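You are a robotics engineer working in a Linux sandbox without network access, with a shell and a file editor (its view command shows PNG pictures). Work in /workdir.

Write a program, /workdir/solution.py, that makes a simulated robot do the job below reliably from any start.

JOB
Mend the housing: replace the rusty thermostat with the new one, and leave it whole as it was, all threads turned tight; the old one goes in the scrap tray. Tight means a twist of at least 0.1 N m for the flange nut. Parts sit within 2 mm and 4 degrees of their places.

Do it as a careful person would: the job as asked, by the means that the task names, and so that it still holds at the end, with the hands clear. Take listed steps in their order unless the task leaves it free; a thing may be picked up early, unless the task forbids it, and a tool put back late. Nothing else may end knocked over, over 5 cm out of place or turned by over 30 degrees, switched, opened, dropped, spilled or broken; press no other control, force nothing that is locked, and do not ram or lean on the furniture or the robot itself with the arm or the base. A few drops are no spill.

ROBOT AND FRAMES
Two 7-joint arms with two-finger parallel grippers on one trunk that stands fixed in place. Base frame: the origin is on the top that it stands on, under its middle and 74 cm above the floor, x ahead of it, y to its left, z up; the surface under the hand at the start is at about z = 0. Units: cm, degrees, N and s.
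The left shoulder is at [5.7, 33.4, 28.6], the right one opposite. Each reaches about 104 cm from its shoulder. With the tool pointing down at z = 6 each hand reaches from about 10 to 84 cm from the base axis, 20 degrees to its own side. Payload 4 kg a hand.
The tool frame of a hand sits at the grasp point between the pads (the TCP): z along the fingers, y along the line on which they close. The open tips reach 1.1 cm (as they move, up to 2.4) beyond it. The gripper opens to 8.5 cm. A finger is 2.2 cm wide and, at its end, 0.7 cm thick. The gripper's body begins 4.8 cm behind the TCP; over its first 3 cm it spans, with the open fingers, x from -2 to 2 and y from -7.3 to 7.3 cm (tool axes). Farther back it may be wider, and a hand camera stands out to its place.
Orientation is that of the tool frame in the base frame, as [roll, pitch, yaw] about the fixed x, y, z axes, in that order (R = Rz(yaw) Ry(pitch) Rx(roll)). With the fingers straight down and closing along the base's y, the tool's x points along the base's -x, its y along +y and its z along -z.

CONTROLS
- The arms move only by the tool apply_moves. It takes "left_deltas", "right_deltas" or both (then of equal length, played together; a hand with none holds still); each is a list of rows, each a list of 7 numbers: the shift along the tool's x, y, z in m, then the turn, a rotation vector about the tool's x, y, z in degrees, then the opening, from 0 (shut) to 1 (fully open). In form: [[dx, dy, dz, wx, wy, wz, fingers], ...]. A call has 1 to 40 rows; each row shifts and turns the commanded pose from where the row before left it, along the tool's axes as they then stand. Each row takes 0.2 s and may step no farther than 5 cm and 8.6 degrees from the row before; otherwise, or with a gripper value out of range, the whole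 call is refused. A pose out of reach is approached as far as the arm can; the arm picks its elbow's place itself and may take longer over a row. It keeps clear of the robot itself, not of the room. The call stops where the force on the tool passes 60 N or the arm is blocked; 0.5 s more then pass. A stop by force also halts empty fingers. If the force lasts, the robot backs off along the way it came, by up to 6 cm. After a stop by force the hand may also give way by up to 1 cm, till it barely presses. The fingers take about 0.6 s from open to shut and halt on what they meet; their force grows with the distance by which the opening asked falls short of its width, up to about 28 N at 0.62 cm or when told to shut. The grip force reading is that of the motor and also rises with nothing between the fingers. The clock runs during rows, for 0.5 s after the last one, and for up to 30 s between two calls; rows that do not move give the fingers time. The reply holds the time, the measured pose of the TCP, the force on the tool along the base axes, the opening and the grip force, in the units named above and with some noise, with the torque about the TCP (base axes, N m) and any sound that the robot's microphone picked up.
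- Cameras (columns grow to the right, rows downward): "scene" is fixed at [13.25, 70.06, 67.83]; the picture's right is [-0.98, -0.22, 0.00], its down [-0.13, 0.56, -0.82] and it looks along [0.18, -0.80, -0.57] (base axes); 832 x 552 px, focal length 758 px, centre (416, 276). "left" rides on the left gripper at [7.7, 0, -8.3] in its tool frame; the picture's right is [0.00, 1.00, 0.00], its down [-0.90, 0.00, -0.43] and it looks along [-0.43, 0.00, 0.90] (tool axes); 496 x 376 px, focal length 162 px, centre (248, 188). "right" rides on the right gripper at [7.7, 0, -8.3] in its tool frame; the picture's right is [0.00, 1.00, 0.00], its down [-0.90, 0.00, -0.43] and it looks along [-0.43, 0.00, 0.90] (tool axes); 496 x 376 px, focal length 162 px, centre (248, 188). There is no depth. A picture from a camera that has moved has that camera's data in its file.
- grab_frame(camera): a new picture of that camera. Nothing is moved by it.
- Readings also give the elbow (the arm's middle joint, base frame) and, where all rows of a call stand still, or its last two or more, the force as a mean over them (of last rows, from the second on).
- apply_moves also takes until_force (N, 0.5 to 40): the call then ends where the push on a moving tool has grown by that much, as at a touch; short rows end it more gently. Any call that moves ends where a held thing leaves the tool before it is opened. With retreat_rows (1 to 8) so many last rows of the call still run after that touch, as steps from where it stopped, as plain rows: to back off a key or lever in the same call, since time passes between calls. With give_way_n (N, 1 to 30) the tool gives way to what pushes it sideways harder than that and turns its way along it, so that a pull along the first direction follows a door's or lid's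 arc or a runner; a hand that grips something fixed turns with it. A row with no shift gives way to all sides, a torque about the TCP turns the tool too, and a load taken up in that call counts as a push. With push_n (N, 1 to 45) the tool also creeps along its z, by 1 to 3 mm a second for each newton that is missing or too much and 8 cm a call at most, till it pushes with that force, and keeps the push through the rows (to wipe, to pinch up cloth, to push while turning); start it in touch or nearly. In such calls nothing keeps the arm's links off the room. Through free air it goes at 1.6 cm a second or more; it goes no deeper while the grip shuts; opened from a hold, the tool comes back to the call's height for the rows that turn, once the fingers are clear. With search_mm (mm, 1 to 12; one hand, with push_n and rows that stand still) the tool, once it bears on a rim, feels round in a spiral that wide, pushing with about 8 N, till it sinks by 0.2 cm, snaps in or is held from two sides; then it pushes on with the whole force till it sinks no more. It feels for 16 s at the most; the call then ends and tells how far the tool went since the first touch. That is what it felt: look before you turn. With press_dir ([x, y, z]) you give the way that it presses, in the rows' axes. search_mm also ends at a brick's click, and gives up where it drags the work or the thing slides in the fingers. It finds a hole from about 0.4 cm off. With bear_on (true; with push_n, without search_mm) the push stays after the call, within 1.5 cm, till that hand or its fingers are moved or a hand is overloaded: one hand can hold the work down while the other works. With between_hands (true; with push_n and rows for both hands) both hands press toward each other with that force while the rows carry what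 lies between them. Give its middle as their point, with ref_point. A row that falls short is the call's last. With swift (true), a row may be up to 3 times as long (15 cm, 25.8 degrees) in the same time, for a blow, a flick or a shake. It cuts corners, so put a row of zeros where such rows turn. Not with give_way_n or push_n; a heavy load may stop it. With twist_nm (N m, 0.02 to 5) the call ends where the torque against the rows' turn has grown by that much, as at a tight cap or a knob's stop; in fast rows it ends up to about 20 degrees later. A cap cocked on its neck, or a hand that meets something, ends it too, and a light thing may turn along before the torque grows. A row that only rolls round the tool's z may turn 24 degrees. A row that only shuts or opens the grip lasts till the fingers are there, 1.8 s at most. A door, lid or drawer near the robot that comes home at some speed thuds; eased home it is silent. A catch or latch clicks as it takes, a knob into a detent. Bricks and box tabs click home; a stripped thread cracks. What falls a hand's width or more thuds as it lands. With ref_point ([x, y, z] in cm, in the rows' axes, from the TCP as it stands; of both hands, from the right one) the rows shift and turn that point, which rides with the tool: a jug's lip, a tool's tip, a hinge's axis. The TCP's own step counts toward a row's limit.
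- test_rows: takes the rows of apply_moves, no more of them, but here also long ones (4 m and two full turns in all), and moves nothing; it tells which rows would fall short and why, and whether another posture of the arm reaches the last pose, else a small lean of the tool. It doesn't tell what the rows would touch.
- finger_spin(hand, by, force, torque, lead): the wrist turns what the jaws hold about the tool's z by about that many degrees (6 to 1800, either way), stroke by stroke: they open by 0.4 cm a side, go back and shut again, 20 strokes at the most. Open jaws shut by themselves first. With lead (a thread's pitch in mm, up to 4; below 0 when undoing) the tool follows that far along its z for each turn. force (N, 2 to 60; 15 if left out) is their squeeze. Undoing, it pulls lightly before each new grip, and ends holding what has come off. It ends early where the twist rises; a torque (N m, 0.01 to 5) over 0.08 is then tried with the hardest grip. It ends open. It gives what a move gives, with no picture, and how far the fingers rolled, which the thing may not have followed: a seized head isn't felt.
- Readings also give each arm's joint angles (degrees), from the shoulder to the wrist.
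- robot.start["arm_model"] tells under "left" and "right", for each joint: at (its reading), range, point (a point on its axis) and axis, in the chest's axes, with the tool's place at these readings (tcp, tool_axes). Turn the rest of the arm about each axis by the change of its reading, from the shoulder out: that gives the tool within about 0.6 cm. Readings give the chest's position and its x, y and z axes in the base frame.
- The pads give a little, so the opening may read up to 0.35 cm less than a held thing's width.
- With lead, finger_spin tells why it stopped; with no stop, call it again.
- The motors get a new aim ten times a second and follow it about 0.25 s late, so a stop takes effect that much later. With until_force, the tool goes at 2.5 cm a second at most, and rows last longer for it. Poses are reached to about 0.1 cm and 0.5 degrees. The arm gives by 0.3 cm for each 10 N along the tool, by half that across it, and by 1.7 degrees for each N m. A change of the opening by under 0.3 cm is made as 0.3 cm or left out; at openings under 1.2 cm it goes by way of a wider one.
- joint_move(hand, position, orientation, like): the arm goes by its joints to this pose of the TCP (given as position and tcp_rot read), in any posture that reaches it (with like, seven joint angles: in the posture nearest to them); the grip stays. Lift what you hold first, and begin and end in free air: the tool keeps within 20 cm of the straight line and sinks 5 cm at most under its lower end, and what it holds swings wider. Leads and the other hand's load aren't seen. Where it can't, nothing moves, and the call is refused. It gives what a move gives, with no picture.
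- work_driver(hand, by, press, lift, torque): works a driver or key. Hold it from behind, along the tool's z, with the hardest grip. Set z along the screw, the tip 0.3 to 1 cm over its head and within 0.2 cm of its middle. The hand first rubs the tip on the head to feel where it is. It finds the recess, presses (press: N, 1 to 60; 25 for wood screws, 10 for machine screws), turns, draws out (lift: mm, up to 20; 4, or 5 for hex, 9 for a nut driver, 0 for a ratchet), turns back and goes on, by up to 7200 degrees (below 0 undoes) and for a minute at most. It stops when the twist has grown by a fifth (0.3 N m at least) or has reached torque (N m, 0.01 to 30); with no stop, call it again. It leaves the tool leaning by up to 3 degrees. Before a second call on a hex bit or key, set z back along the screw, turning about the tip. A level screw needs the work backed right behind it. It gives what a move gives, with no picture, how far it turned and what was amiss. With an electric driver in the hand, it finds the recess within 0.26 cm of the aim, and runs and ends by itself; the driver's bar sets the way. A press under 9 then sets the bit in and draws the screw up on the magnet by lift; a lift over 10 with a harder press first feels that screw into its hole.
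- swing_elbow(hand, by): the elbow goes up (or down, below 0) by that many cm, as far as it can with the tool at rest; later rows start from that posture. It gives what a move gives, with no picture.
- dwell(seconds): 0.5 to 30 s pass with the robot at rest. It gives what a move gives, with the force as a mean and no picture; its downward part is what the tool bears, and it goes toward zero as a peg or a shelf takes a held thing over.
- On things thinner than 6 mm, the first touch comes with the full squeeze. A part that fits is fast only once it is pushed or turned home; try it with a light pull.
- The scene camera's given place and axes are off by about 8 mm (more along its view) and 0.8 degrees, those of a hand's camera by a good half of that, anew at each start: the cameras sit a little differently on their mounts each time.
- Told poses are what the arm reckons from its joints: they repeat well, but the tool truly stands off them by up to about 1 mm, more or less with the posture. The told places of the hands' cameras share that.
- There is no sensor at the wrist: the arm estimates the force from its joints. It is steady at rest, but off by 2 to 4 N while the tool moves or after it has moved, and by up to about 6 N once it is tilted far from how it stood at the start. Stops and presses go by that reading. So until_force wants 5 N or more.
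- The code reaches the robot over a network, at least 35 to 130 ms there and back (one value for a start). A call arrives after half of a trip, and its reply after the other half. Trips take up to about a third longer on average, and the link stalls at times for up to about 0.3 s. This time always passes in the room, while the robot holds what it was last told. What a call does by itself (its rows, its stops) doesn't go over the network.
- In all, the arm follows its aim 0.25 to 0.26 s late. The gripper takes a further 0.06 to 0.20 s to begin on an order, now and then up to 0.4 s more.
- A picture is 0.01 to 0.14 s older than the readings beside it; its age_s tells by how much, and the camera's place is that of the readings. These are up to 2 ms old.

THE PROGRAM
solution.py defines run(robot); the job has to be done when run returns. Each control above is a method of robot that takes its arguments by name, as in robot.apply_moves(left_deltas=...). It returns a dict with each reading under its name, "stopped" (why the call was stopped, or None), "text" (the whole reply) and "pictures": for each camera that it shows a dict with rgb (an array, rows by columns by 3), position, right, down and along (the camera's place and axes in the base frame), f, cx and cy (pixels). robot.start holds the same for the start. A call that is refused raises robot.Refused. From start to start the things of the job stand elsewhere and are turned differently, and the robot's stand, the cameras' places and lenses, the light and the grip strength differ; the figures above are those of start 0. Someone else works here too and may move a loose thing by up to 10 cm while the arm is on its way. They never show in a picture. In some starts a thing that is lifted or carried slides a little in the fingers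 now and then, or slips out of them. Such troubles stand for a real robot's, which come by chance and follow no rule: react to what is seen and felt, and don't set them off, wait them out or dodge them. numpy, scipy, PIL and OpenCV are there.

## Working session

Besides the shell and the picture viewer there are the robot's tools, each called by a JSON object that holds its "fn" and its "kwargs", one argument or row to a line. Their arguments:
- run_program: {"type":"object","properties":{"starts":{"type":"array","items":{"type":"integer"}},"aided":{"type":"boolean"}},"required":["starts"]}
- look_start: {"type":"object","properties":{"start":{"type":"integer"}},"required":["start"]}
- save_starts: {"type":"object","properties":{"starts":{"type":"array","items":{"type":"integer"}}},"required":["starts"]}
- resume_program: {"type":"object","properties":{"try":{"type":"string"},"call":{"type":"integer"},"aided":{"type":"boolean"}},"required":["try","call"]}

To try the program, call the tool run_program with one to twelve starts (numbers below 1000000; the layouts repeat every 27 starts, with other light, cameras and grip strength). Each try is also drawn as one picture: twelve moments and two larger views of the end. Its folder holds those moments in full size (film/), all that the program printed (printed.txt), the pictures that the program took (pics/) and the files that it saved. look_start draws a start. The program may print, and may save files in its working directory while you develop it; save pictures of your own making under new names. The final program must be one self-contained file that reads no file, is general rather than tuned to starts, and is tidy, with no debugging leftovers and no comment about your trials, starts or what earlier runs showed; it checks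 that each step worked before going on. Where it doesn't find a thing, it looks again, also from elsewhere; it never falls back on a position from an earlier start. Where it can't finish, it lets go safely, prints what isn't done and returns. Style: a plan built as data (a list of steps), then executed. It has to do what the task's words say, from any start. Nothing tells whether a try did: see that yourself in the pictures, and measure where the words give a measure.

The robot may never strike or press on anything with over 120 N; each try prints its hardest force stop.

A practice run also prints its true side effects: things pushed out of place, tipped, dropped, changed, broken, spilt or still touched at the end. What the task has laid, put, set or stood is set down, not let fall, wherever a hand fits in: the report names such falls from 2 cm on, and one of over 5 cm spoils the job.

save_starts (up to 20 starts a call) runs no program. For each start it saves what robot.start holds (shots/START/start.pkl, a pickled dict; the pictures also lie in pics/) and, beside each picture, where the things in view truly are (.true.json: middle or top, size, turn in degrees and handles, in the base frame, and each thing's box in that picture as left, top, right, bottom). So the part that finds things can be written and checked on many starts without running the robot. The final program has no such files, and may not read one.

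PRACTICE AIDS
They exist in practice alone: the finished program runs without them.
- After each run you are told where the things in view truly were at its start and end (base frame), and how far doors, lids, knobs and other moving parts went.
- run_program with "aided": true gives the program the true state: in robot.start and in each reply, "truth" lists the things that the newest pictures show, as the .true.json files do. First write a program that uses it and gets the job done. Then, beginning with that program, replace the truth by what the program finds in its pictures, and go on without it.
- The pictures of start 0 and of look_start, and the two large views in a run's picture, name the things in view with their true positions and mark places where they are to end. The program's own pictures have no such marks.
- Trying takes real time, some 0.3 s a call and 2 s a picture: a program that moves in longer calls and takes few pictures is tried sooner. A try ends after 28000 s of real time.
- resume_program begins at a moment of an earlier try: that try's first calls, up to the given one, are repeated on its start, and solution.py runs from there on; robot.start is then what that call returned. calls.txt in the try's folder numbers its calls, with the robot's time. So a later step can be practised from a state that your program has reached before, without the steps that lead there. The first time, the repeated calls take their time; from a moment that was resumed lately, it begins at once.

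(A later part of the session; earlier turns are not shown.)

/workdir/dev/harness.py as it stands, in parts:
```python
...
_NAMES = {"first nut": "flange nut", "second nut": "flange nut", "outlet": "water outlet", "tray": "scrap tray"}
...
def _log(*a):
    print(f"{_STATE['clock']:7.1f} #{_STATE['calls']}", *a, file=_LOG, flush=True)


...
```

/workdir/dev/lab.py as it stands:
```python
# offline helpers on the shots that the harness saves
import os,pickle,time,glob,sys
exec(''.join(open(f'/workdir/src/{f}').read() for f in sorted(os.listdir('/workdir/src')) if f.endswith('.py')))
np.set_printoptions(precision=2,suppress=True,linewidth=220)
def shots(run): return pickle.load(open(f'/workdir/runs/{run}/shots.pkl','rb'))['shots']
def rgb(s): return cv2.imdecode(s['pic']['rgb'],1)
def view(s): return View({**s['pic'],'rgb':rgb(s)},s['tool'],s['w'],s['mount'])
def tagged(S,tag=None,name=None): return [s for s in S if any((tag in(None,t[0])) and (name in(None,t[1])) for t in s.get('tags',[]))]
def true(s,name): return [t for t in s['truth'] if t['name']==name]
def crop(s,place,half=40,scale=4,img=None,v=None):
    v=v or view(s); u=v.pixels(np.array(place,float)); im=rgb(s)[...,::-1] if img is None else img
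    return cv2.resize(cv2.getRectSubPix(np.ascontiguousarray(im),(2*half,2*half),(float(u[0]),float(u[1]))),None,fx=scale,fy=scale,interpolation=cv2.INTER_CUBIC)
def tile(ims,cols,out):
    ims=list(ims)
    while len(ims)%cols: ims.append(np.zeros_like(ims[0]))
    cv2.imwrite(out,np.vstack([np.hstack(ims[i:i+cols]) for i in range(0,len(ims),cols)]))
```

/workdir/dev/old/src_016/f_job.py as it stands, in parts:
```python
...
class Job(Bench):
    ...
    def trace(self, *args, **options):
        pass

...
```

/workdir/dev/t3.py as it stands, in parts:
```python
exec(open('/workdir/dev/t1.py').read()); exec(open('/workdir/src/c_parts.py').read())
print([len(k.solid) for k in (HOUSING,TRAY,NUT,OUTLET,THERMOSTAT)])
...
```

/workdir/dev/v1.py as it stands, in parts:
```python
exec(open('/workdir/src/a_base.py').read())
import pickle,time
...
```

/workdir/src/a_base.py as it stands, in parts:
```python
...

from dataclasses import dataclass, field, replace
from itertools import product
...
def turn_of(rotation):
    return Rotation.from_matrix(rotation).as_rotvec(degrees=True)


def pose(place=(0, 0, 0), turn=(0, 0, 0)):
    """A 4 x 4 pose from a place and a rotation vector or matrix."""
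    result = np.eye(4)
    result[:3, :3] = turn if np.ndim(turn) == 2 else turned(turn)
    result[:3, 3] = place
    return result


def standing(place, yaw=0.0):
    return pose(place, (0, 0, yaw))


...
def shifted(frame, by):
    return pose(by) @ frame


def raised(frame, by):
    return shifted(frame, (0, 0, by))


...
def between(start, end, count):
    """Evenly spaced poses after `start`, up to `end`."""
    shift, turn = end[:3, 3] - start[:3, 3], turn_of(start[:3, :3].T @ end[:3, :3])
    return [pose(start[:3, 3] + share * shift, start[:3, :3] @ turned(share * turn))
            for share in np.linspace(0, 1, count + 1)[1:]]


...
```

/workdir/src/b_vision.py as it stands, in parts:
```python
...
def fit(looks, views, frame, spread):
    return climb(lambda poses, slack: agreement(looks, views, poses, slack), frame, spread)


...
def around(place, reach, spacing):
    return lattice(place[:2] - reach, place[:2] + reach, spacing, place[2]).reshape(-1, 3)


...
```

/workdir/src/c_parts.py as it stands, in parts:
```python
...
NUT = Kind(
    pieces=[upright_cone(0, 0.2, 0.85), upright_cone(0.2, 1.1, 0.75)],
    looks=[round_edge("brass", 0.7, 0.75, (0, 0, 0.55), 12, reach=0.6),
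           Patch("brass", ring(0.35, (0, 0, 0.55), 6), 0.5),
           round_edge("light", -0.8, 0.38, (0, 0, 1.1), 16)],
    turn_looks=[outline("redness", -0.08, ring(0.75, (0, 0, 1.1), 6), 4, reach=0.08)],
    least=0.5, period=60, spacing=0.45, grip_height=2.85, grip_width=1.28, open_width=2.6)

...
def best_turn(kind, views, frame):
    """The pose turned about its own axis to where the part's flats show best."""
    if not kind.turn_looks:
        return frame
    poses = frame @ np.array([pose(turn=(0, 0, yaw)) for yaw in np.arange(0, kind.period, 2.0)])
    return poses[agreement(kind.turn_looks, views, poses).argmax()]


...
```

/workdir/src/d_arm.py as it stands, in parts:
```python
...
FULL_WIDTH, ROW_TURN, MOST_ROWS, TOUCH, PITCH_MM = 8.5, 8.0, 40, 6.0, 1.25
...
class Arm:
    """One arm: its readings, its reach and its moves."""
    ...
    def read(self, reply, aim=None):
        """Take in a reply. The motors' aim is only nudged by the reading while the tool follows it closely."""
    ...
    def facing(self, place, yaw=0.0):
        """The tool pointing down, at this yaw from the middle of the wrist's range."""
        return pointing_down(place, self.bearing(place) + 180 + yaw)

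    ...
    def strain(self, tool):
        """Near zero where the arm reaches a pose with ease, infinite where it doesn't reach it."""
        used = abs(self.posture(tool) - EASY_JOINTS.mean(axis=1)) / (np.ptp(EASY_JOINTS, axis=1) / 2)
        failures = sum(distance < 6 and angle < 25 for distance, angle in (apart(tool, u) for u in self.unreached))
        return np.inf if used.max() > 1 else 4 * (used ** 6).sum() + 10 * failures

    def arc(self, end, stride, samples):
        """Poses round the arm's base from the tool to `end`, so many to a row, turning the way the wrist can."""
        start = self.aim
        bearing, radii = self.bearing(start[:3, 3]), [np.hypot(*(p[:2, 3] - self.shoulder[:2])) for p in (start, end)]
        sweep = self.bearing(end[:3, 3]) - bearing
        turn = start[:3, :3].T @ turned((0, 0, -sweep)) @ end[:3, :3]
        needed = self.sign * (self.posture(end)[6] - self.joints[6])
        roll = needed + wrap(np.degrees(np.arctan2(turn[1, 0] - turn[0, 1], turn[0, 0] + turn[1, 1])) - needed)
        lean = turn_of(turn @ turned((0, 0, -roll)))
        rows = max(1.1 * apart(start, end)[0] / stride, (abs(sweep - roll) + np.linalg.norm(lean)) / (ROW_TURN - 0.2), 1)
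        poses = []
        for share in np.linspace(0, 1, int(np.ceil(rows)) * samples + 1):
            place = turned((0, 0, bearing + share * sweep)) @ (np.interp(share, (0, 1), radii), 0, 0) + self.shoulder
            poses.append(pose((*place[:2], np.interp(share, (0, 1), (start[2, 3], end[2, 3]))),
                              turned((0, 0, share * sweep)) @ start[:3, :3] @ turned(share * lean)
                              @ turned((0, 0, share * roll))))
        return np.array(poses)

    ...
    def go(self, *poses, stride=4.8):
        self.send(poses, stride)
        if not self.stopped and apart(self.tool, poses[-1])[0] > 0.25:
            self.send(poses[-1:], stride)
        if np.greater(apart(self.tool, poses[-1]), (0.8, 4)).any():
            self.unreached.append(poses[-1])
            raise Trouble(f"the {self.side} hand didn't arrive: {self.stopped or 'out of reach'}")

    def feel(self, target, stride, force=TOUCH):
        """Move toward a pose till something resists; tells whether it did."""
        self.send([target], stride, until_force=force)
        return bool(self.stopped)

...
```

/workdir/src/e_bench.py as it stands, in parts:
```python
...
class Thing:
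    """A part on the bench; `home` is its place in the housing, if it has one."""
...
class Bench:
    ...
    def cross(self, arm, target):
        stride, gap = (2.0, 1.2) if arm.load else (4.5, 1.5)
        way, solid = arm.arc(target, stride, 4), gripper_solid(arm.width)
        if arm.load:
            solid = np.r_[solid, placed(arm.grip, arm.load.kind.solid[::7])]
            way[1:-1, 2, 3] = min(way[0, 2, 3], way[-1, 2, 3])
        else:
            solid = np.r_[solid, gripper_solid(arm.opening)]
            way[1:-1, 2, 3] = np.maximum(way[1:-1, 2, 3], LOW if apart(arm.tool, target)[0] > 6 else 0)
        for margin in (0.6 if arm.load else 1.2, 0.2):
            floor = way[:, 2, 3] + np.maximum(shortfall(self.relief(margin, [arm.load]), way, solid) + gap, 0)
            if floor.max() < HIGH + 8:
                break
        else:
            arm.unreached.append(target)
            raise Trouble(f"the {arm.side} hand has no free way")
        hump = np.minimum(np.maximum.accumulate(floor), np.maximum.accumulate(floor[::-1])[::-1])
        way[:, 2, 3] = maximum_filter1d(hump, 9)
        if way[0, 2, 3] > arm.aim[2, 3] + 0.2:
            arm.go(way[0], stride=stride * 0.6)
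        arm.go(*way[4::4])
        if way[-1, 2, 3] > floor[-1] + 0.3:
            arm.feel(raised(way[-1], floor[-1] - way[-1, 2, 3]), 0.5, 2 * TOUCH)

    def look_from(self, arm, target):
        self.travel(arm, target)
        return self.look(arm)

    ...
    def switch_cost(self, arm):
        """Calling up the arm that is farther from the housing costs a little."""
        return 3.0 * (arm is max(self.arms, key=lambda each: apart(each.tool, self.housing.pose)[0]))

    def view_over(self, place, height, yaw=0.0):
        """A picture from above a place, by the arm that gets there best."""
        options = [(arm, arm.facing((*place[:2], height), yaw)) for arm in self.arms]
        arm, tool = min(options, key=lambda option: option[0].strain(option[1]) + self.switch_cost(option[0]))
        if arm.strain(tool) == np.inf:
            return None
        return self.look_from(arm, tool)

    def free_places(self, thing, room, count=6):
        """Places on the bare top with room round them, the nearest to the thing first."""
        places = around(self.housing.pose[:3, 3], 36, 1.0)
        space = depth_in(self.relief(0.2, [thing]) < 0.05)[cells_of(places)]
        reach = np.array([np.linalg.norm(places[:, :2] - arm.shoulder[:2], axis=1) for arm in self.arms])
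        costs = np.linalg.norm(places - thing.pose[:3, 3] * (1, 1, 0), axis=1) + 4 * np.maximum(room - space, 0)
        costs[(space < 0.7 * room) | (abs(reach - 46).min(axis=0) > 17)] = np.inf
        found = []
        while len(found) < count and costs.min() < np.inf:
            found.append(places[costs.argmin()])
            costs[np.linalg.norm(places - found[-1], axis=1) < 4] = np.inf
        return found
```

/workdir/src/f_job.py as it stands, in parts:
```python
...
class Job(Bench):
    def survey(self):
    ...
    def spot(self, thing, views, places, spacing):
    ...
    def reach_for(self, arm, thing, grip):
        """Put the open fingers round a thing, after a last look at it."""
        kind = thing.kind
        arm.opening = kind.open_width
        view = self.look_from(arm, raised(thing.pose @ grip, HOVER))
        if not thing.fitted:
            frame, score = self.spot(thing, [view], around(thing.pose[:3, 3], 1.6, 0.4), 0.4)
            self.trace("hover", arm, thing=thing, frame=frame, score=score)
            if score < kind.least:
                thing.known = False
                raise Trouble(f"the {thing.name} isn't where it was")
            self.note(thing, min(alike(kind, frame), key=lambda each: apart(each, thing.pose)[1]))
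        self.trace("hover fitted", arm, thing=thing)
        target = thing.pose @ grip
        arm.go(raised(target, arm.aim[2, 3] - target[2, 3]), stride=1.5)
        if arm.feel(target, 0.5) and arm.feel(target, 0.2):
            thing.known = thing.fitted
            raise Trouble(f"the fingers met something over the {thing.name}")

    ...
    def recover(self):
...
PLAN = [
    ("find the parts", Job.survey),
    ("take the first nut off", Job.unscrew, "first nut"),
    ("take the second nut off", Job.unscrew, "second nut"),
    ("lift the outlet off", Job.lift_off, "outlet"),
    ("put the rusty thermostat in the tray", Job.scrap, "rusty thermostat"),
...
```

```bash
cd /workdir && ls runs | tail -13 && grep -H 'SLIDE\|MOVED\|TROUBLE' runs/018_*/log.txt | sed 's/runs.018_start//; s/.log.txt//' | cut -c1-330
```

```text
017_start20
018_start27
018_start28
018_start29
018_start30
018_start31
018_start32
018_start33
018_start34
018_start35
018_start36
018_start37
018_start38
27:  499.4 #78 MOVED flange nut [(49.0, 11.1, 0.6, 0), (36.0, 1.2, 11.0, 0)] -> [(49.0, 11.1, 0.6, 0), (36.0, 1.2, 11.8, 1)]
27:  504.2 #81 SLIDE second nut [0.1  0.17 2.71] 1 -> [ 0.19 -0.15  2.7 ] 1 at [49.   1.2  1.5] w 1.28
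28:  310.1 #66 MOVED flange nut [(31.0, 15.8, 11.0, 0), (31.0, 6.2, 10.5, 0)] -> [(30.9, 15.8, 11.7, 1), (31.0, 6.2, 10.5, 0)]
28:  608.5 #150 TROUBLE the new thermostat slipped out [('new thermostat', [22.9, 22.7, 2.3], 0), ('water outlet', [10.0, 19.5, 4.0], 0), ('flange nut', [19.0, 14.0, 0.6], 0), ('flange nut', [20.0, 8.0, 0.6], 0), ('rusty thermostat', [16.6, -5.8, 2.7], 0)]
28:  644.2 #180 TROUBLE the outlet isn't where it was [('new thermostat', [31.0, 10.9, 7.0], 0), ('water outlet', [10.0, 19.5, 4.0], 0), ('flange nut', [19.0, 14.0, 0.6], 0), ('flange nut', [20.0, 8.0, 0.6], 0), ('rusty thermostat', [16.6, -5.8, 2.7], 0)]
28:  648.5 #185 TROUBLE the right hand has no free way [('new thermostat', [31.0, 10.9, 7.0], 0), ('water outlet', [10.0, 19.5, 4.0], 0), ('flange nut', [19.0, 14.0, 0.6], 0), ('flange nut', [20.0, 8.0, 0.6], 0), ('rusty thermostat', [16.6, -5.8, 2.7], 0)]
29:  499.9 #74 MOVED flange nut [(39.1, 5.1, 0.6, 0), (26.0, -3.8, 11.0, 0)] -> [(39.1, 5.1, 0.6, 0), (26.0, -3.8, 11.8, 0)]
29:  867.6 #207 SLIDE second nut [-0.18  0.05  2.81] 0 -> [-0.09  0.03  2.99] 5 at [26.  -3.8 10.7] w 1.33
29:  872.5 #209 SLIDE second nut [-0.08  0.    2.98] 5 -> [-0.03  0.02  2.88] 0 at [26.  -3.8 10.6] w 1.27
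30:  628.6 #161 SLIDE outlet [ 0.   -0.04  6.66] 0 -> [0.02 0.01 7.13] 3 at [36.    5.98 11.4 ] w 3.01
31:  493.0 #74 MOVED flange nut [(49.1, -0.9, 0.6, 0), (36.0, -8.8, 11.0, 0)] -> [(49.1, -0.9, 0.6, 0), (35.9, -8.8, 11.7, 1)]
31:  497.8 #77 SLIDE second nut [0.13 0.14 3.02] 1 -> [ 0.06 -0.16  2.96] 1 at [ 24.  -13.    6.5] w 1.29
33:  511.2 #76 MOVED flange nut [(43.0, 16.9, 0.6, 0), (36.0, -3.8, 11.0, 0)] -> [(43.0, 16.9, 0.6, 0), (36.0, -3.8, 11.8, 1)]
34:  508.6 #77 MOVED flange nut [(44.1, 16.1, 0.6, 0), (31.0, 6.2, 11.0, 0)] -> [(44.1, 16.1, 0.6, 0), (31.1, 6.2, 11.8, 1)]
34:  513.7 #80 SLIDE second nut [-0.18 -0.02  2.93] 1 -> [-0.95 -0.73  4.01] 0 at [42.7  7.6  0. ] w 0.0
34:  513.7 #80 TROUBLE the second nut slipped out [('new thermostat', [30.4, 31.2, 2.3], 0), ('water outlet', [29.8, 11.0, 11.5], 0), ('flange nut', [44.1, 16.1, 0.6], 0), ('flange nut', [42.7, 7.6, 0.6], 0)]
34:  595.8 #132 MOVED new thermostat [(30.4, 31.2, 2.3, 0)] -> [(24.7, 31.1, 2.3, 0)]
34:  595.8 #133 TROUBLE the new thermostat isn't where it was [('new thermostat', [24.7, 31.1, 2.3], 0), ('water outlet', [14.0, 1.7, 4.0], 0), ('flange nut', [44.1, 16.1, 0.6], 0), ('flange nut', [42.7, 7.6, 0.6], 0), ('rusty thermostat', [36.3, -10.0, 2.7], 0)]
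34:  602.5 #138 TROUBLE the right hand didn't arrive: out of reach [('new thermostat', [24.7, 31.1, 2.3], 0), ('water outlet', [14.0, 1.7, 4.0], 0), ('flange nut', [44.1, 16.1, 0.6], 0), ('flange nut', [42.7, 7.6, 0.6], 0), ('rusty thermostat', [36.3, -10.0, 2.7], 0)]
34:  605.6 #141 TROUBLE the right hand didn't arrive: out of reach [('new thermostat', [24.7, 31.1, 2.3], 0), ('water outlet', [14.0, 1.7, 4.0], 0), ('flange nut', [44.1, 16.1, 0.6], 0), ('flange nut', [42.7, 7.6, 0.6], 0), ('rusty thermostat', [36.3, -10.0, 2.7], 0)]
34:  608.6 #144 TROUBLE the right hand didn't arrive: out of reach [('new thermostat', [24.7, 31.1, 2.3], 0), ('water outlet', [14.0, 1.7, 4.0], 0), ('flange nut', [44.1, 16.1, 0.6], 0), ('flange nut', [42.7, 7.6, 0.6], 0), ('rusty thermostat', [36.3, -10.0, 2.7], 0)]
34:  610.4 #146 TROUBLE the right hand didn't arrive: out of reach [('new thermostat', [24.7, 31.1, 2.3], 0), ('water outlet', [14.0, 1.7, 4.0], 0), ('flange nut', [44.1, 16.1, 0.6], 0), ('flange nut', [42.7, 7.6, 0.6], 0), ('rusty thermostat', [36.3, -10.0, 2.7], 0)]
35:  292.1 #61 SLIDE first nut [-0.2   0.    3.19] 1 -> [0.15 0.08 3.22] 0 at [39.  28.1  1.8] w 1.29
35:  585.8 #141 SLIDE new thermostat [ 0.13 -0.03  5.52] 0 -> [-0.19 -0.11  5.51] 0 at [36.1 11.1  8.8] w 1.2
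36:  300.4 #64 SLIDE first nut [0.04 0.04 2.8 ] 1 -> [-0.24 -0.05  2.72] 1 at [48.9 20.8  1.3] w 1.27
36:  571.9 #127 SLIDE rusty thermostat [-0.02  0.03  6.3 ] 1 -> [-0.02  0.05  6.8 ] 1 at [17.3 -2.   1. ] w 1.2
36:  572.5 #129 SLIDE rusty thermostat [-0.02  0.05  6.8 ] 1 -> [0.1  0.21 7.42] 0 at [17.1 -2.   0.4] w 0.0
36:  572.5 #129 TROUBLE the rusty thermostat slipped out [('new thermostat', [27.9, 15.4, 2.3], 0), ('water outlet', [42.9, 35.3, 4.0], 0), ('flange nut', [49.0, 20.8, 0.6], 0), ('flange nut', [49.0, 10.9, 0.6], 0), ('rusty thermostat', [17.1, -2.0, 2.7], 0)]
37:  287.6 #58 MOVED flange nut [(26.0, 15.8, 11.0, 0), (26.0, 6.2, 10.5, 0)] -> [(26.0, 15.8, 11.8, 1), (26.0, 6.2, 10.5, 0)]
37:  618.2 #160 TROUBLE the outlet isn't where it was [('new thermostat', [26.0, 11.1, 7.0], 0), ('water outlet', [10.1, 7.5, 4.0], 0), ('flange nut', [39.1, 11.9, 0.6], 0), ('flange nut', [39.1, 4.9, 0.6], 0), ('rusty thermostat', [29.5, -16.6, 2.7], 0)]
38:  286.7 #58 SLIDE first nut [-0.01 -0.18  2.74] 0 -> [-0.03  0.13  2.77] 1 at [43.2 21.9  1.1] w 1.28
38:  504.4 #79 SLIDE second nut [-0.07 -0.12  2.93] 0 -> [0.04 0.15 2.91] 0 at [ 32.1 -11.2   1.2] w 1.28
38:  604.4 #153 MOVED water outlet [(21.0, 2.6, 4.0, 0)] -> [(15.5, 2.3, 4.0, 0)]
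38:  604.4 #154 TROUBLE the outlet isn't where it was [('new thermostat', [36.0, 5.9, 7.0], 0), ('water outlet', [15.5, 2.3, 4.0], 0), ('flange nut', [43.1, 21.8, 0.6], 0), ('flange nut', [32.1, -11.2, 0.6], 0), ('rusty thermostat', [19.5, -15.3, 2.7], 0)]
```

```bash
cd /workdir && ls -la --time-style=full-iso runs/018_start27 runs/018_start38 | cut -c30-; cat > dev/lg.sh <<'E'
#!/bin/bash
# lg.sh run from to
awk -v a=$2 -v b=$3 '{n=substr($2,2)+0; if(n>=a && n<=b) print}' /workdir/runs/$1/log.txt | grep -v '   pic' | sed "s/{'until_force': /{U/; s/ the force on the tool changed.*/ F/; s/stopped in row/STOP/; s/    \. apply_/ /; s/\[(.*//; s/  */ /g" | cut -c1-${4:-190}
E
chmod +x dev/lg.sh; dev/lg.sh 018_start34 76 86; echo; dev/lg.sh 018_start34 130 141; echo; dev/lg.sh 018_start36 112 150
```

```text
 4096 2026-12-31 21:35:09.545139551 +0000 .
 4096 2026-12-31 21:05:22.861064192 +0000 ..
 5282 1970-01-01 00:00:00.000000000 +0000 calls.txt
 4096 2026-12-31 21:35:09.521139550 +0000 film
21612 1970-01-01 00:00:00.000000000 +0000 film.png
36717 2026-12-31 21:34:26.658922763 +0000 log.txt
 4096 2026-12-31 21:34:19.749754891 +0000 pics
   45 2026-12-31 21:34:26.665137743 +0000 printed.txt
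58597 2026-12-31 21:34:26.665137743 +0000 shots.pkl
55053 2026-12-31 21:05:07.118015662 +0000 solution.py



 4096 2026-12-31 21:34:47.513138622 +0000 .
 4096 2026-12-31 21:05:22.861064192 +0000 ..
 5449 1970-01-01 00:00:00.000000000 +0000 calls.txt
 4096 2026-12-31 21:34:47.461138620 +0000 film
56097 1970-01-01 00:00:00.000000000 +0000 film.png
37912 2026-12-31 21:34:07.080479969 +0000 log.txt
 4096 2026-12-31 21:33:55.696426307 +0000 pics
   96 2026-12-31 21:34:07.089136917 +0000 printed.txt
74643 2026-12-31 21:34:07.089136917 +0000 shots.pkl
55053 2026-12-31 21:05:20.603477867 +0000 solution.py
 457.4 #76 . finger l 0 {'by': -1800, 'lead': np.float64(-1.25), 'force': 25} [30.98 6.15 13.43] [ 179. 0. -180.] w 2.0 F [0.1 1.4 0.3] Tz 0.19 j [ 81 -175] fingers rolled: -720.0
 457.4 #76 SPUN l second nut est [30.9 6.22 9.9 ] 0 tilt 0 ERR [-0.1 0.02 -0.6 ] 0.1 true tilt 0 inhand [-0.18 -0.03 2.93] w 2.0 
 508.6 #77 . finger l 0 {'by': -1800, 'lead': np.float64(-1.25), 'force': 25} [31.08 6.14 14.16] [180. 0. 180.] w 1.28 F [0.1 1.5 0.4] Tz 0.09 j [ 85 -172] it has come off its thread and is 
 508.6 #77 MOVED flange nut 
 508.6 #77 SPUN l second nut est [30.9 6.22 9.9 ] 0 tilt 0 ERR [-0.2 0.02 -1.3 ] 0.1 true tilt 1 inhand [-0.19 -0.01 2.96] w 1.28 
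 508.6 #78 HOLD l second nut est [30.91 6.21 11.3 ] -120 tilt 1 ERR [-0.19 0.01 0.1 ] -0.2 true tilt 1 inhand [-0.19 -0.01 2.96] w 1.28 score 0.68 
 509.8 #79 l 1 {} [31.09 6.15 14.93] [180. 0. 180.] w 1.28 F [-0.6 1.7 -0.5] Tz -0.18 j [ 88 -172] 
 513.7 #80 l 16 {} [43.99 8.01 4.01] [180. -0. 60.] w 0.0 F [-0.6 0.5 1.6] Tz 0.15 j [ 44 -54] STOP 16 (left hand): the held thing left the tool; the commanded pose is now the measured one
 513.7 #80 SLIDE second nut [-0.18 -0.02 2.93] 1 -> [-0.95 -0.73 4.01] 0 at [42.7 7.6 0. ] w 0.0
 513.7 #80 TROUBLE the second nut slipped out 
 515.1 #81 l 2 {} [44.01 8. 4.01] [180. -0. 60.] w 2.2 F [-0.7 0.6 1.6] Tz 0.15 j [ 44 -54] 
 516.4 #82 l 3 {} [43.96 8.01 9. ] [180. -0. 60.] w 2.2 F [-0.5 1.6 0.2] Tz -0.07 j [ 48 -58] 
 517.5 #83 l 2 {} [43.95 7.95 12.04] [180. -0. 60.] w 2.2 F [-0.1 0.8 0.5] Tz 0.14 j [ 50 -61] 
 521.9 #84 l 18 {} [44.04 7.98 22. ] [-180. 0. -73.] w 2.2 F [1. 0.6 0.1] Tz 0.14 j [20 49] 
 525.0 #86 l 11 {} [43.95 8. 21.93] [180. 0. 7.] w 2.2 F [-0.9 1.8 1.2] Tz 0.11 j [ 38 -23] 

 586.9 #130 . joint_ l 0 [36.12 59. 33.96] [-180. 0. 41.] w 3.01 F [ 0.2 0.3 -0.1] Tz -0.01 j [1 0] 
 594.6 #131 r 35 {} [30.67 31.15 12.04] [180. 0. 30.] w 3.04 F [ 1.1 -0.3 0.1] Tz -0.04 j [-18 -44] 
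 595.8 #132 r 3 {U12.0} [30.6 31.18 10.65] [-180. 0. 30.] w 3.04 F [2.4 0.5 0.5] Tz 0.09 j [-18 -45] 
 595.8 #132 MOVED new thermostat 
 595.8 #133 HOVER r new thermostat est [29.34 29.55 0. ] 112 tilt 0 ERR [ 4.64 -1.55 0. ] 87.0 true tilt 0 inhand [-5.11 -2.88 10.67] w 3.04 score 0.09 
 595.8 #133 TROUBLE the new thermostat isn't where it was 
 597.5 #134 r 2 {} [30.6 31.18 10.69] [-180. -0. 30.] w 4.03 F [3.5 0.8 0. ] Tz 0.06 j [-18 -45] 
 598.8 #135 r 3 {} [30.61 31.16 15.63] [-180. -0. 30.] w 4.03 F [ 1.8 -0.3 -0.2] Tz -0.08 j [-18 -44] 
 599.9 #136 r 2 {} [30.57 31.15 19.38] [-180. -0. 30.] w 4.03 F [ 0.1 -0.5 -1.2] Tz -0.19 j [-18 -43] 
 601.3 #137 r 5 {} [30.53 31.06 24.5 ] [-180. -0. 30.] w 4.03 F [0.8 0.2 0.4] Tz -0.11 j [-15 -39] 
 602.5 #138 r 2 {} [30.5 30.95 25.06] [-180. -0. 30.] w 4.03 F [ 0.1 -1.5 1.3] Tz -0.15 j [-15 -39] 
 602.5 #138 TROUBLE the right hand didn't arrive: out of reach 
 603.7 #139 r 2 {} [30.5 30.94 25.05] [-180. -0. 30.] w 5.04 F [ 0.2 -1.6 1.2] Tz -0.13 j [-15 -39] 
 604.6 #140 r 3 {} [30.45 30.84 25.62] [-180. -1. 30.] w 5.04 F [ 0.8 -0.9 1.4] Tz -0.16 j [-15 -39] 
 605.6 #141 r 3 {} [30.45 30.71 25.99] [-180. -1. 30.] w 5.04 F [ 0.1 1.2 -0.1] Tz -0.08 j [-15 -39] 
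 605.6 #141 TROUBLE the right hand didn't arrive: out of reach 

 548.9 #112 l 1 {} [43.98 36. 12.23] [180. 0. 30.] w 5.09 F [-0.2 -0.2 1.1] Tz -0.12 j [41 1] 
 553.3 #113 l 19 {} [17.7 -1.65 22.02] [-180. 0. -111.] w 5.09 F [ 1. -0.6 2.9] Tz -0.1 j [ 2 41] 
 556.3 #115 l 11 {} [17.71 -1.6 22.06] [-180. 0. -31.] w 5.09 F [-1.1 1.5 1.5] Tz 0.0 j [ 16 -35] 
 556.3 #116 FIND tray est [17.29 -1.94 0. ] 111 tilt 0 ERR [ 0.09 -0.24 0. ] 1.0 true tilt 0 score 0.85 
 559.0 #117 l 8 {} [35.96 15.9 16.02] [180. -0. -90.] w 3.0 F [-1.3 -0.8 -0.8] Tz -0.11 j [-30 48] 
 560.0 #118 l 2 {U12.0} [36.06 15.92 15.29] [180. 0. -90.] w 3.0 F [-0.8 1.1 0.5] Tz -0.03 j [-29 46] 
 560.0 #119 HOVER FITTED l rusty thermostat est [36.05 15.99 4.7 ] 90 tilt 0 ERR [ 0.05 -0.01 0. ] 0.1 true tilt 0 inhand [ 0.01 0.03 10.59] w 3.0 
 561.0 #120 l 1 {} [36.06 15.9 15.32] [180. 0. -90.] w 3.0 F [-0.8 1.1 0.5] Tz -0.03 j [-29 46] 
 563.7 #121 l 11 {U6.0} [36.08 15.88 10.29] [-180. 0. -90.] w 3.0 F [-0.5 0.1 2.8] Tz -0.13 j [-25 41] 
 565.1 #122 l 2 {} [36.08 15.89 10.3 ] [-180. 0. -90.] w 1.2 F [-0.3 0.1 3. ] Tz -0.12 j [-25 41] 
 565.1 #122 CLOSED l rusty thermostat est [36.05 15.99 4.7 ] 90 tilt 0 ERR [ 0.05 -0.01 0. ] 0.1 true tilt 0 inhand [0. 0.11 5.6 ] w 1.2 
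 566.6 #123 l 4 {} [36.1 15.95 15.12] [-180. 0. -90.] w 1.2 F [-1.4 0.3 1. ] Tz -0.11 j [-29 46] 
 570.2 #124 l 15 {} [17.26 -2.15 7.25] [-180. -0. -129.] w 1.2 F [-1.3 -0.4 1.2] Tz -0.06 j [-32 26] 
 570.2 #125 HOLD l rusty thermostat est [17.29 -2.08 1.07] 51 tilt 0 ERR [-0.01 -0.08 0.17] 0.3 true tilt 1 inhand [-0.07 0.04 6.35] w 1.2 score 0.73 
 571.1 #126 l 1 {} [17.28 -2.11 7.8 ] [-180. -0. -129.] w 1.2 F [-0.8 -0.4 0.1] Tz -0.21 j [-32 27] 
 571.9 #127 l 1 {} [17.29 -2.12 7.8 ] [-180. -0. -129.] w 1.2 F [0.5 0.8 1.4] Tz -0.2 j [-32 28] 
 571.9 #127 SLIDE rusty thermostat [-0.02 0.03 6.3 ] 1 -> [-0.02 0.05 6.8 ] 1 at [17.3 -2. 1. ] w 1.2
 571.9 #128 HOLD l rusty thermostat est [17.32 -2.05 0.72] 51 tilt 0 ERR [-0.08 0.05 0.32] -0.1 true tilt 2 inhand [-0.01 -0.09 7.4 ] w 1.2 score 0.64 
 572.5 #129 l 1 {} [17.29 -2.12 7.82] [-180. -0. -129.] w 0.0 F [0.4 0.8 2. ] Tz -0.2 j [-32 28] STOP 1 (left hand): the held thing left the tool; the commanded pose is now the measured one
 572.5 #129 SLIDE rusty thermostat [-0.02 0.05 6.8 ] 1 -> [0.1 0.21 7.42] 0 at [17.1 -2. 0.4] w 0.0
 572.5 #129 TROUBLE the rusty thermostat slipped out 
 573.9 #130 l 2 {} [17.29 -2.12 7.82] [-180. -0. -129.] w 2.21 F [0.4 0.8 2.1] Tz -0.2 j [-32 28] 
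 575.1 #131 l 3 {} [17.3 -2.12 12.86] [-180. -0. -129.] w 2.21 F [-0.1 -1. -0.2] Tz -0.16 j [-38 33] 
 576.1 #132 l 2 {} [17.34 -2.09 15.93] [-180. -0. -129.] w 2.21 F [-2.1 -0.8 1. ] Tz -0.12 j [-40 36] 
 577.3 #133 l 3 {} [17.23 -2.05 21.98] [ 180. 0. -112.] w 2.21 F [-0.9 0.9 0.6] Tz -0.03 j [-39 26] 
 580.3 #135 l 11 {} [17.3 -2.03 22.01] [180. 0. -32.] w 2.21 F [-0.8 0.5 0. ] Tz -0.05 j [-22 -47] 
 580.3 #136 FIND tray est [17.29 -1.93 0. ] 110 tilt 0 ERR [ 0.09 -0.23 0. ] 0.3 true tilt 0 score 0.85 
 583.5 #137 l 11 {} [17.28 -2.19 22.04] [ 180. 0. -112.] w 2.21 F [-0.6 -0.3 1.7] Tz -0.09 j [-39 26] 
 586.5 #139 l 11 {} [17.28 -2.16 22. ] [180. 0. -32.] w 2.21 F [ 0.7 -0.3 0.9] Tz -0.05 j [-22 -48] 
 586.5 #140 FIND rusty thermostat est [17.12 -1.98 0. ] 52 tilt 0 ERR [ 0.02 0.02 -0.4 ] 1.0 true tilt 0 score 0.84 
 590.1 #141 l 13 {} [17.09 -2.08 11.9 ] [ 180. 0. -128.] w 3.0 F [-0.5 -1.4 2.9] Tz 0.04 j [-40 28] 
 591.4 #142 l 3 {U12.0} [17.09 -2.09 10.58] [ 180. 0. -128.] w 3.0 F [-0.7 0.4 1.2] Tz 0.08 j [-39 27] 
 591.4 #143 HOVER l rusty thermostat est [17.26 -1.9 0. ] 52 tilt 0 ERR [ 0.16 0.1 -0.4 ] 1.0 true tilt 0 inhand [ 0.03 -0.03 10.18] w 3.0 score 0.75 
 591.4 #143 HOVER FITTED l rusty thermostat est [17.26 -1.9 0. ] 52 tilt 0 ERR [ 0.16 0.1 -0.4 ] 1.0 true tilt 0 inhand [ 0.03 -0.03 10.18] w 3.0 
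 592.4 #144 l 1 {} [17.23 -2.03 10.6 ] [ 180. 0. -128.] w 3.0 F [-0.8 -0.4 1.1] Tz 0.06 j [-39 27] 
 595.0 #145 l 10 {U6.0} [17.26 -1.94 5.58] [-180. -0. -128.] w 3.0 F [ 0.7 -0.8 2.7] Tz 0.05 j [-32 21] 
 596.3 #146 l 2 {} [17.27 -2. 5.67] [-180. -0. -128.] w 1.2 F [1. 0.2 4.3] Tz -0.08 j [-33 21] 
 596.3 #146 CLOSED l rusty thermostat est [17.26 -1.9 0. ] 52 tilt 0 ERR [ 0.06 0.1 -0.4 ] 0.0 true tilt 0 inhand [0.11 0.02 5.27] w 1.2 
 597.4 #147 l 2 {} [17.26 -1.97 7.17] [-180. -0. -128.] w 1.2 F [-0.2 0.1 0.3] Tz -0.15 j [-35 23] 
 598.1 #148 l 1 {} [17.26 -2.02 7.19] [-180. -0. -130.] w 1.2 F [-0.9 -1. -0.9] Tz -0.09 j [-35 24] 
 598.1 #149 HOLD l rusty thermostat est [17.28 -1.95 1.56] 51 tilt 0 ERR [ 0.08 0.15 -0.34] 0.5 true tilt 0 inhand [ 0.17 -0.04 5.29] w 1.2 score 0.71 
 599.1 #150 l 1 {} [17.26 -2.01 7.17] [-180. -0. -130.] w 1.2 F [-0.9 -1. -1. ] Tz -0.08 j [-35 24] 
```

```bash
cd /workdir && cat > dev/a1.py <<'E'
exec(open('/workdir/dev/lab.py').read())
ims=[]
for run in ('018_start28','018_start37'):
    S=shots(run)
    L=tagged(S,'hover','outlet')
    for s in (L[0],tagged(S,'find','outlet')[0],L[-1]): ims.append(rgb(s)[...,::-1]); print([(t[0],t[3]) for t in s['tags']])
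tile(ims,3,'dev/out/a1.png')
E
python3 dev/a1.py; for t in "HOVER .* outlet" "HOVER . .*nut" "HOVER . new" "LET GO . outlet" "LET GO . .*nut" "LET GO . new" "LET GO . rusty" "FIND  new" "FIND  tray" "HOUSING"; do echo "$t: " $(grep -h "$t" runs/018_*/log.txt | grep -o 'score [0-9.]*' | cut -c7- | sort -n | tr '\n' ' '); done
```

```text
[('hover', np.float32(0.6540132))]
[('find', np.float32(0.7888523))]
[('hover', np.float32(0.9197839)), ('hover fitted', None), ('closed', None)]
[('hover', np.float32(0.71400386))]
[('find', np.float32(0.930243))]
[('hover', np.float32(0.9262034)), ('hover fitted', None), ('closed', None)]
HOVER .* outlet:  0.41 0.65 0.71 0.91 0.92 0.93 0.96 0.96 0.97 0.97 0.97 0.97 0.97 0.97
HOVER . .*nut:  0.71 0.71 0.72 0.72 0.72 0.73 0.73 0.74 0.74 0.74 0.75 0.75 0.76 0.76 0.77 0.77 0.78 0.78 0.79 0.80 0.80 0.81
HOVER . new:  0.09 0.71 0.71 0.74 0.74 0.74 0.75 0.76 0.77 0.78 0.80 0.84 0.87
LET GO . outlet:  0.56 0.57 0.59 0.59 0.60 0.60 0.60 0.61 0.61 0.63 0.65 0.92 0.92 0.93 0.94 0.96 0.97 0.97 0.97 0.97 0.97 0.97 0.97
LET GO . .*nut:  0.63 0.66 0.70 0.72 0.72 0.72 0.73 0.73 0.73 0.73 0.73 0.73 0.74 0.74 0.74 0.74 0.76 0.77 0.77 0.77 0.79 0.79 0.79
LET GO . new:  0.55 0.56 0.57 0.58 0.58 0.58 0.58 0.58 0.58 0.58 0.59
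LET GO . rusty:  0.75 0.80 0.83 0.84 0.84 0.85 0.86 0.87 0.87 0.87 0.88 0.88
FIND  new:  0.30 0.32 0.35 0.38 0.45 0.45 0.46 0.50 0.50 0.52 0.58 0.61 0.62 0.66 0.68
FIND  tray:  0.58 0.61 0.66 0.67 0.74 0.75 0.77 0.78 0.78 0.79 0.80 0.80 0.81 0.83 0.84 0.84 0.84 0.85 0.85 0.86 0.86 0.87 0.87 0.88 0.88
HOUSING:  0.85 0.88 0.88 0.89 0.89 0.90 0.90 0.92 0.94 0.95 0.95 0.96
```

View /workdir/dev/out/a1.png

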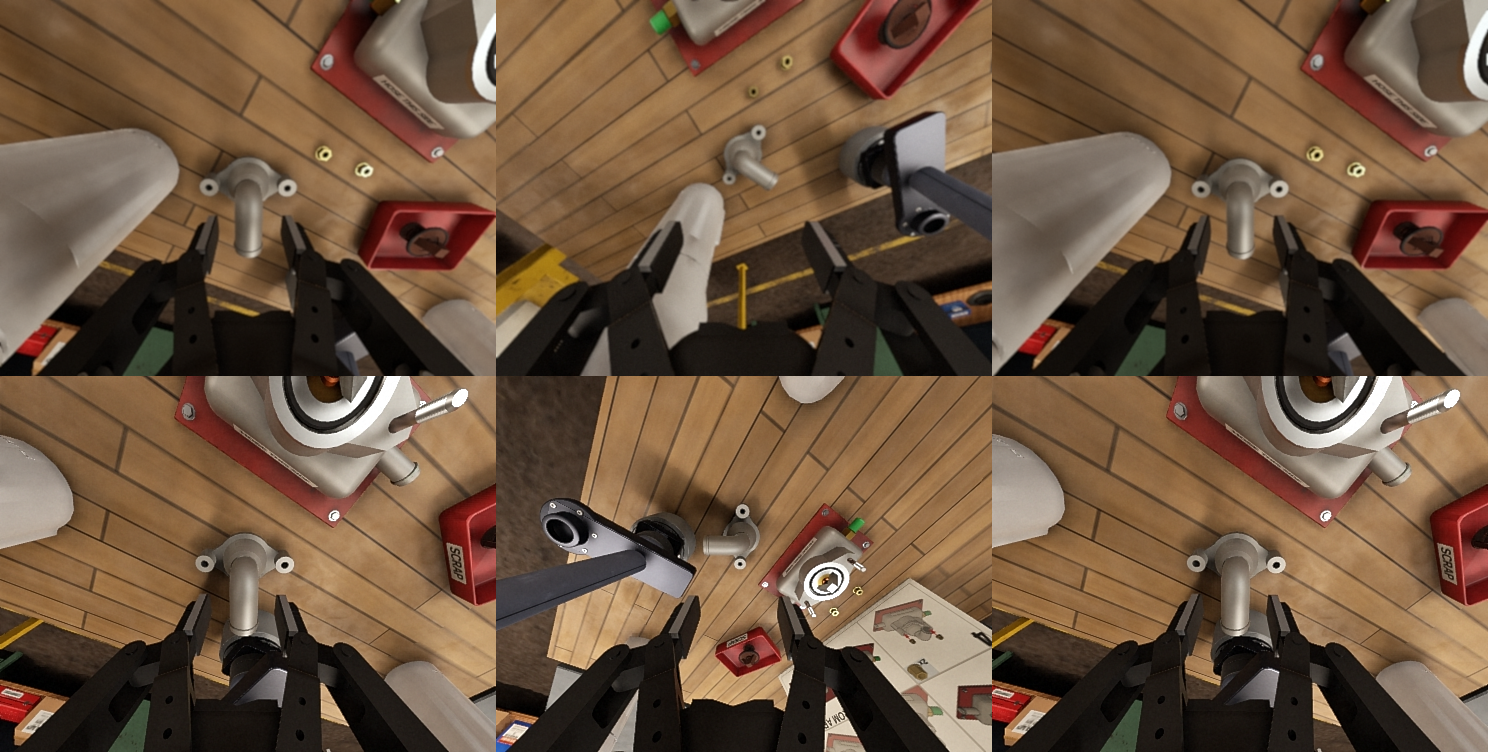

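```bash
cd /workdir && python3 - <<'E'
s=open('src/d_arm.py').read()
s=s.replace('''    def arc(self, end, stride, samples):''','''    def drawn_in(self, tool):
        """The pose, moved toward the arm's base as far as the arm's length demands."""
        upper, fore, hand = self.links
        span = tool[:3, 3] - hand * tool[:3, 2] - self.shoulder
        farthest = np.sqrt((0.98 * (upper + fore)) ** 2 - span[2] ** 2)
        return shifted(tool, span * (1, 1, 0) * min(farthest / np.hypot(*span[:2]) - 1, 0))

    def arc(self, end, stride, samples):''')
open('src/d_arm.py','w').write(s)
s=open('src/e_bench.py').read()
s=s.replace('''            arm.go(way[0], stride=stride * 0.6)
        arm.go(*way[4::4])
''','''            arm.go(*map(arm.drawn_in, between(arm.aim, way[0], 2)), stride=stride * 0.6)
        arm.go(*map(arm.drawn_in, way[4::4]))
''')
s=s.replace('''            arm.feel(raised(way[-1], floor[-1] - way[-1, 2, 3]), 0.5, 2 * TOUCH)''','''            arm.feel(arm.drawn_in(raised(way[-1], floor[-1] - way[-1, 2, 3])), 0.5, 2 * TOUCH)''')
s=s.replace('''        costs[(space < 0.7 * room)''','''        costs += 3 * np.maximum(18 - places[:, 0], 0)
        costs[(space < 0.7 * room)''')
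s=s.replace('''    def free_places(self''','''    def views_round(self, place, height):
        """Slanting pictures of a place from all sides that one arm gets to."""
        def tools(arm):
            over = [arm.facing((*place[:2], height), yaw) for yaw in (-45, 45)]
            beside = [over[0] @ pose((-3, side * height, 0)) for side in (1, -1)] + [
                over[1] @ pose((-3, side * height, 0)) for side in (-1, 1)]
            return [tool for tool in beside + over if arm.strain(tool) < np.inf][:4]

        arm = max(self.arms, key=lambda each: 4 * len(tools(each)) - self.switch_cost(each))
        views = []
        for tool in tools(arm):
            arm.opening = FULL_WIDTH
            with suppress(Trouble):
                views.append(self.look_from(arm, tool))
        return views

    def free_places(self''')
open('src/e_bench.py','w').write(s)
s=open('src/a_base.py').read()
s=s.replace("from dataclasses","from contextlib import suppress\nfrom dataclasses")
open('src/a_base.py','w').write(s)
s=open('src/f_job.py').read()
s=s.replace('''            frame, score = self.spot(thing, [view], around(thing.pose[:3, 3], 1.6, 0.4), 0.4)
''','''            frame, score = fit(kind.looks, [view], thing.pose, (0.4, 0.4, 0, 0, 0, 0 if kind.turn_looks else 3))
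            frame = best_turn(kind, [view], frame)
''')
open('src/f_job.py','w').write(s)
s=open('src/c_parts.py').read()
s=s.replace("grip_height=2.85","grip_height=2.75")
open('src/c_parts.py','w').write(s)
E
cat > dev/x2.py <<'E'

# practice: let every part fall somewhere on its way, and photograph where it lands
_RNG = np.random.default_rng()
class _Dropped(Exception): pass
_go = Arm.go
def _dropping_go(arm, *poses, stride=4.8):
    if arm.load and len(poses) > 3 and _STATE.get("drop"):
        k = max(int(len(poses) * _RNG.uniform(0.15, 0.85)), 1)
        steps = [arm.aim, *poses[:k + 2]]
        changes = np.linalg.inv(steps[:-1]) @ steps[1:]
        opening = [0.0] * (k - 1) + [0.55] * (len(changes) - k + 1)
        thing, arm.load = arm.load, None
        arm.read(arm.robot.apply_moves(**{f"{arm.side}_deltas": np.c_[changes[:, :3, 3] / 100, turn_of(changes[:, :3, :3]), opening].tolist()}))
        arm.opening = 0.55 * 8.5
        thing.pose, thing.known = arm.tool @ arm.grip, False
        _log("DROPPED", thing.name, thing.pose[:3, 3])
        raise _Dropped
    _go(arm, *poses, stride=stride)
Arm.go = _dropping_go

def _experiment(job):
    job.survey()
    taken = []
    for action, name in ((Job.unscrew, "first nut"), (Job.unscrew, "second nut"), (Job.lift_off, "outlet"), (Job.scrap, "rusty thermostat"), (Job.seat, "new thermostat")):
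        thing = job.things[name]
        _STATE["drop"] = True
        try:
            action(job, name)
        except _Dropped:
            pass
        except Trouble:
            pass
        _STATE["drop"] = False
        job.recover()
        last, thing.pose = thing.pose[:3, 3], None
        seen = []
        for yaw in (-50, 50):
            try:
                if job.view_over(last, 24, yaw): job.trace("lookout", None, thing=Thing(name, thing.kind, pose=standing(last)))
            except Trouble: pass
            seen += [t for t in _STATE["fresh"] if t["name"] == _NAMES.get(name, name) and all(np.linalg.norm(np.subtract(t["centre"], c)) > 1 for c in taken)
                     and not (name == "first nut" and np.linalg.norm(np.subtract(t["centre"], job.things["second nut"].pose[:3, 3])) < 1)]
        _log("LANDED", name, seen[:1])
        if not seen: continue
        c = np.array(seen[0]["centre"]); taken.append(c)
        stand_in = Thing(name, thing.kind, pose=standing((*c[:2], seen[0]["foot_top_z"][0])))
        thing.pose = stand_in.pose
        n = len(_SHOTS)
        job.views_round(c, 10 if thing.kind is NUT else 14)
        for s in _SHOTS[n:]: s.setdefault("tags", []).append(("round", name, c, None, 0))
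PLAN[:] = [("x", _experiment)]
E
dev/build.sh dev/harness.py dev/x2.py
```

```text
1266 solution.py
```

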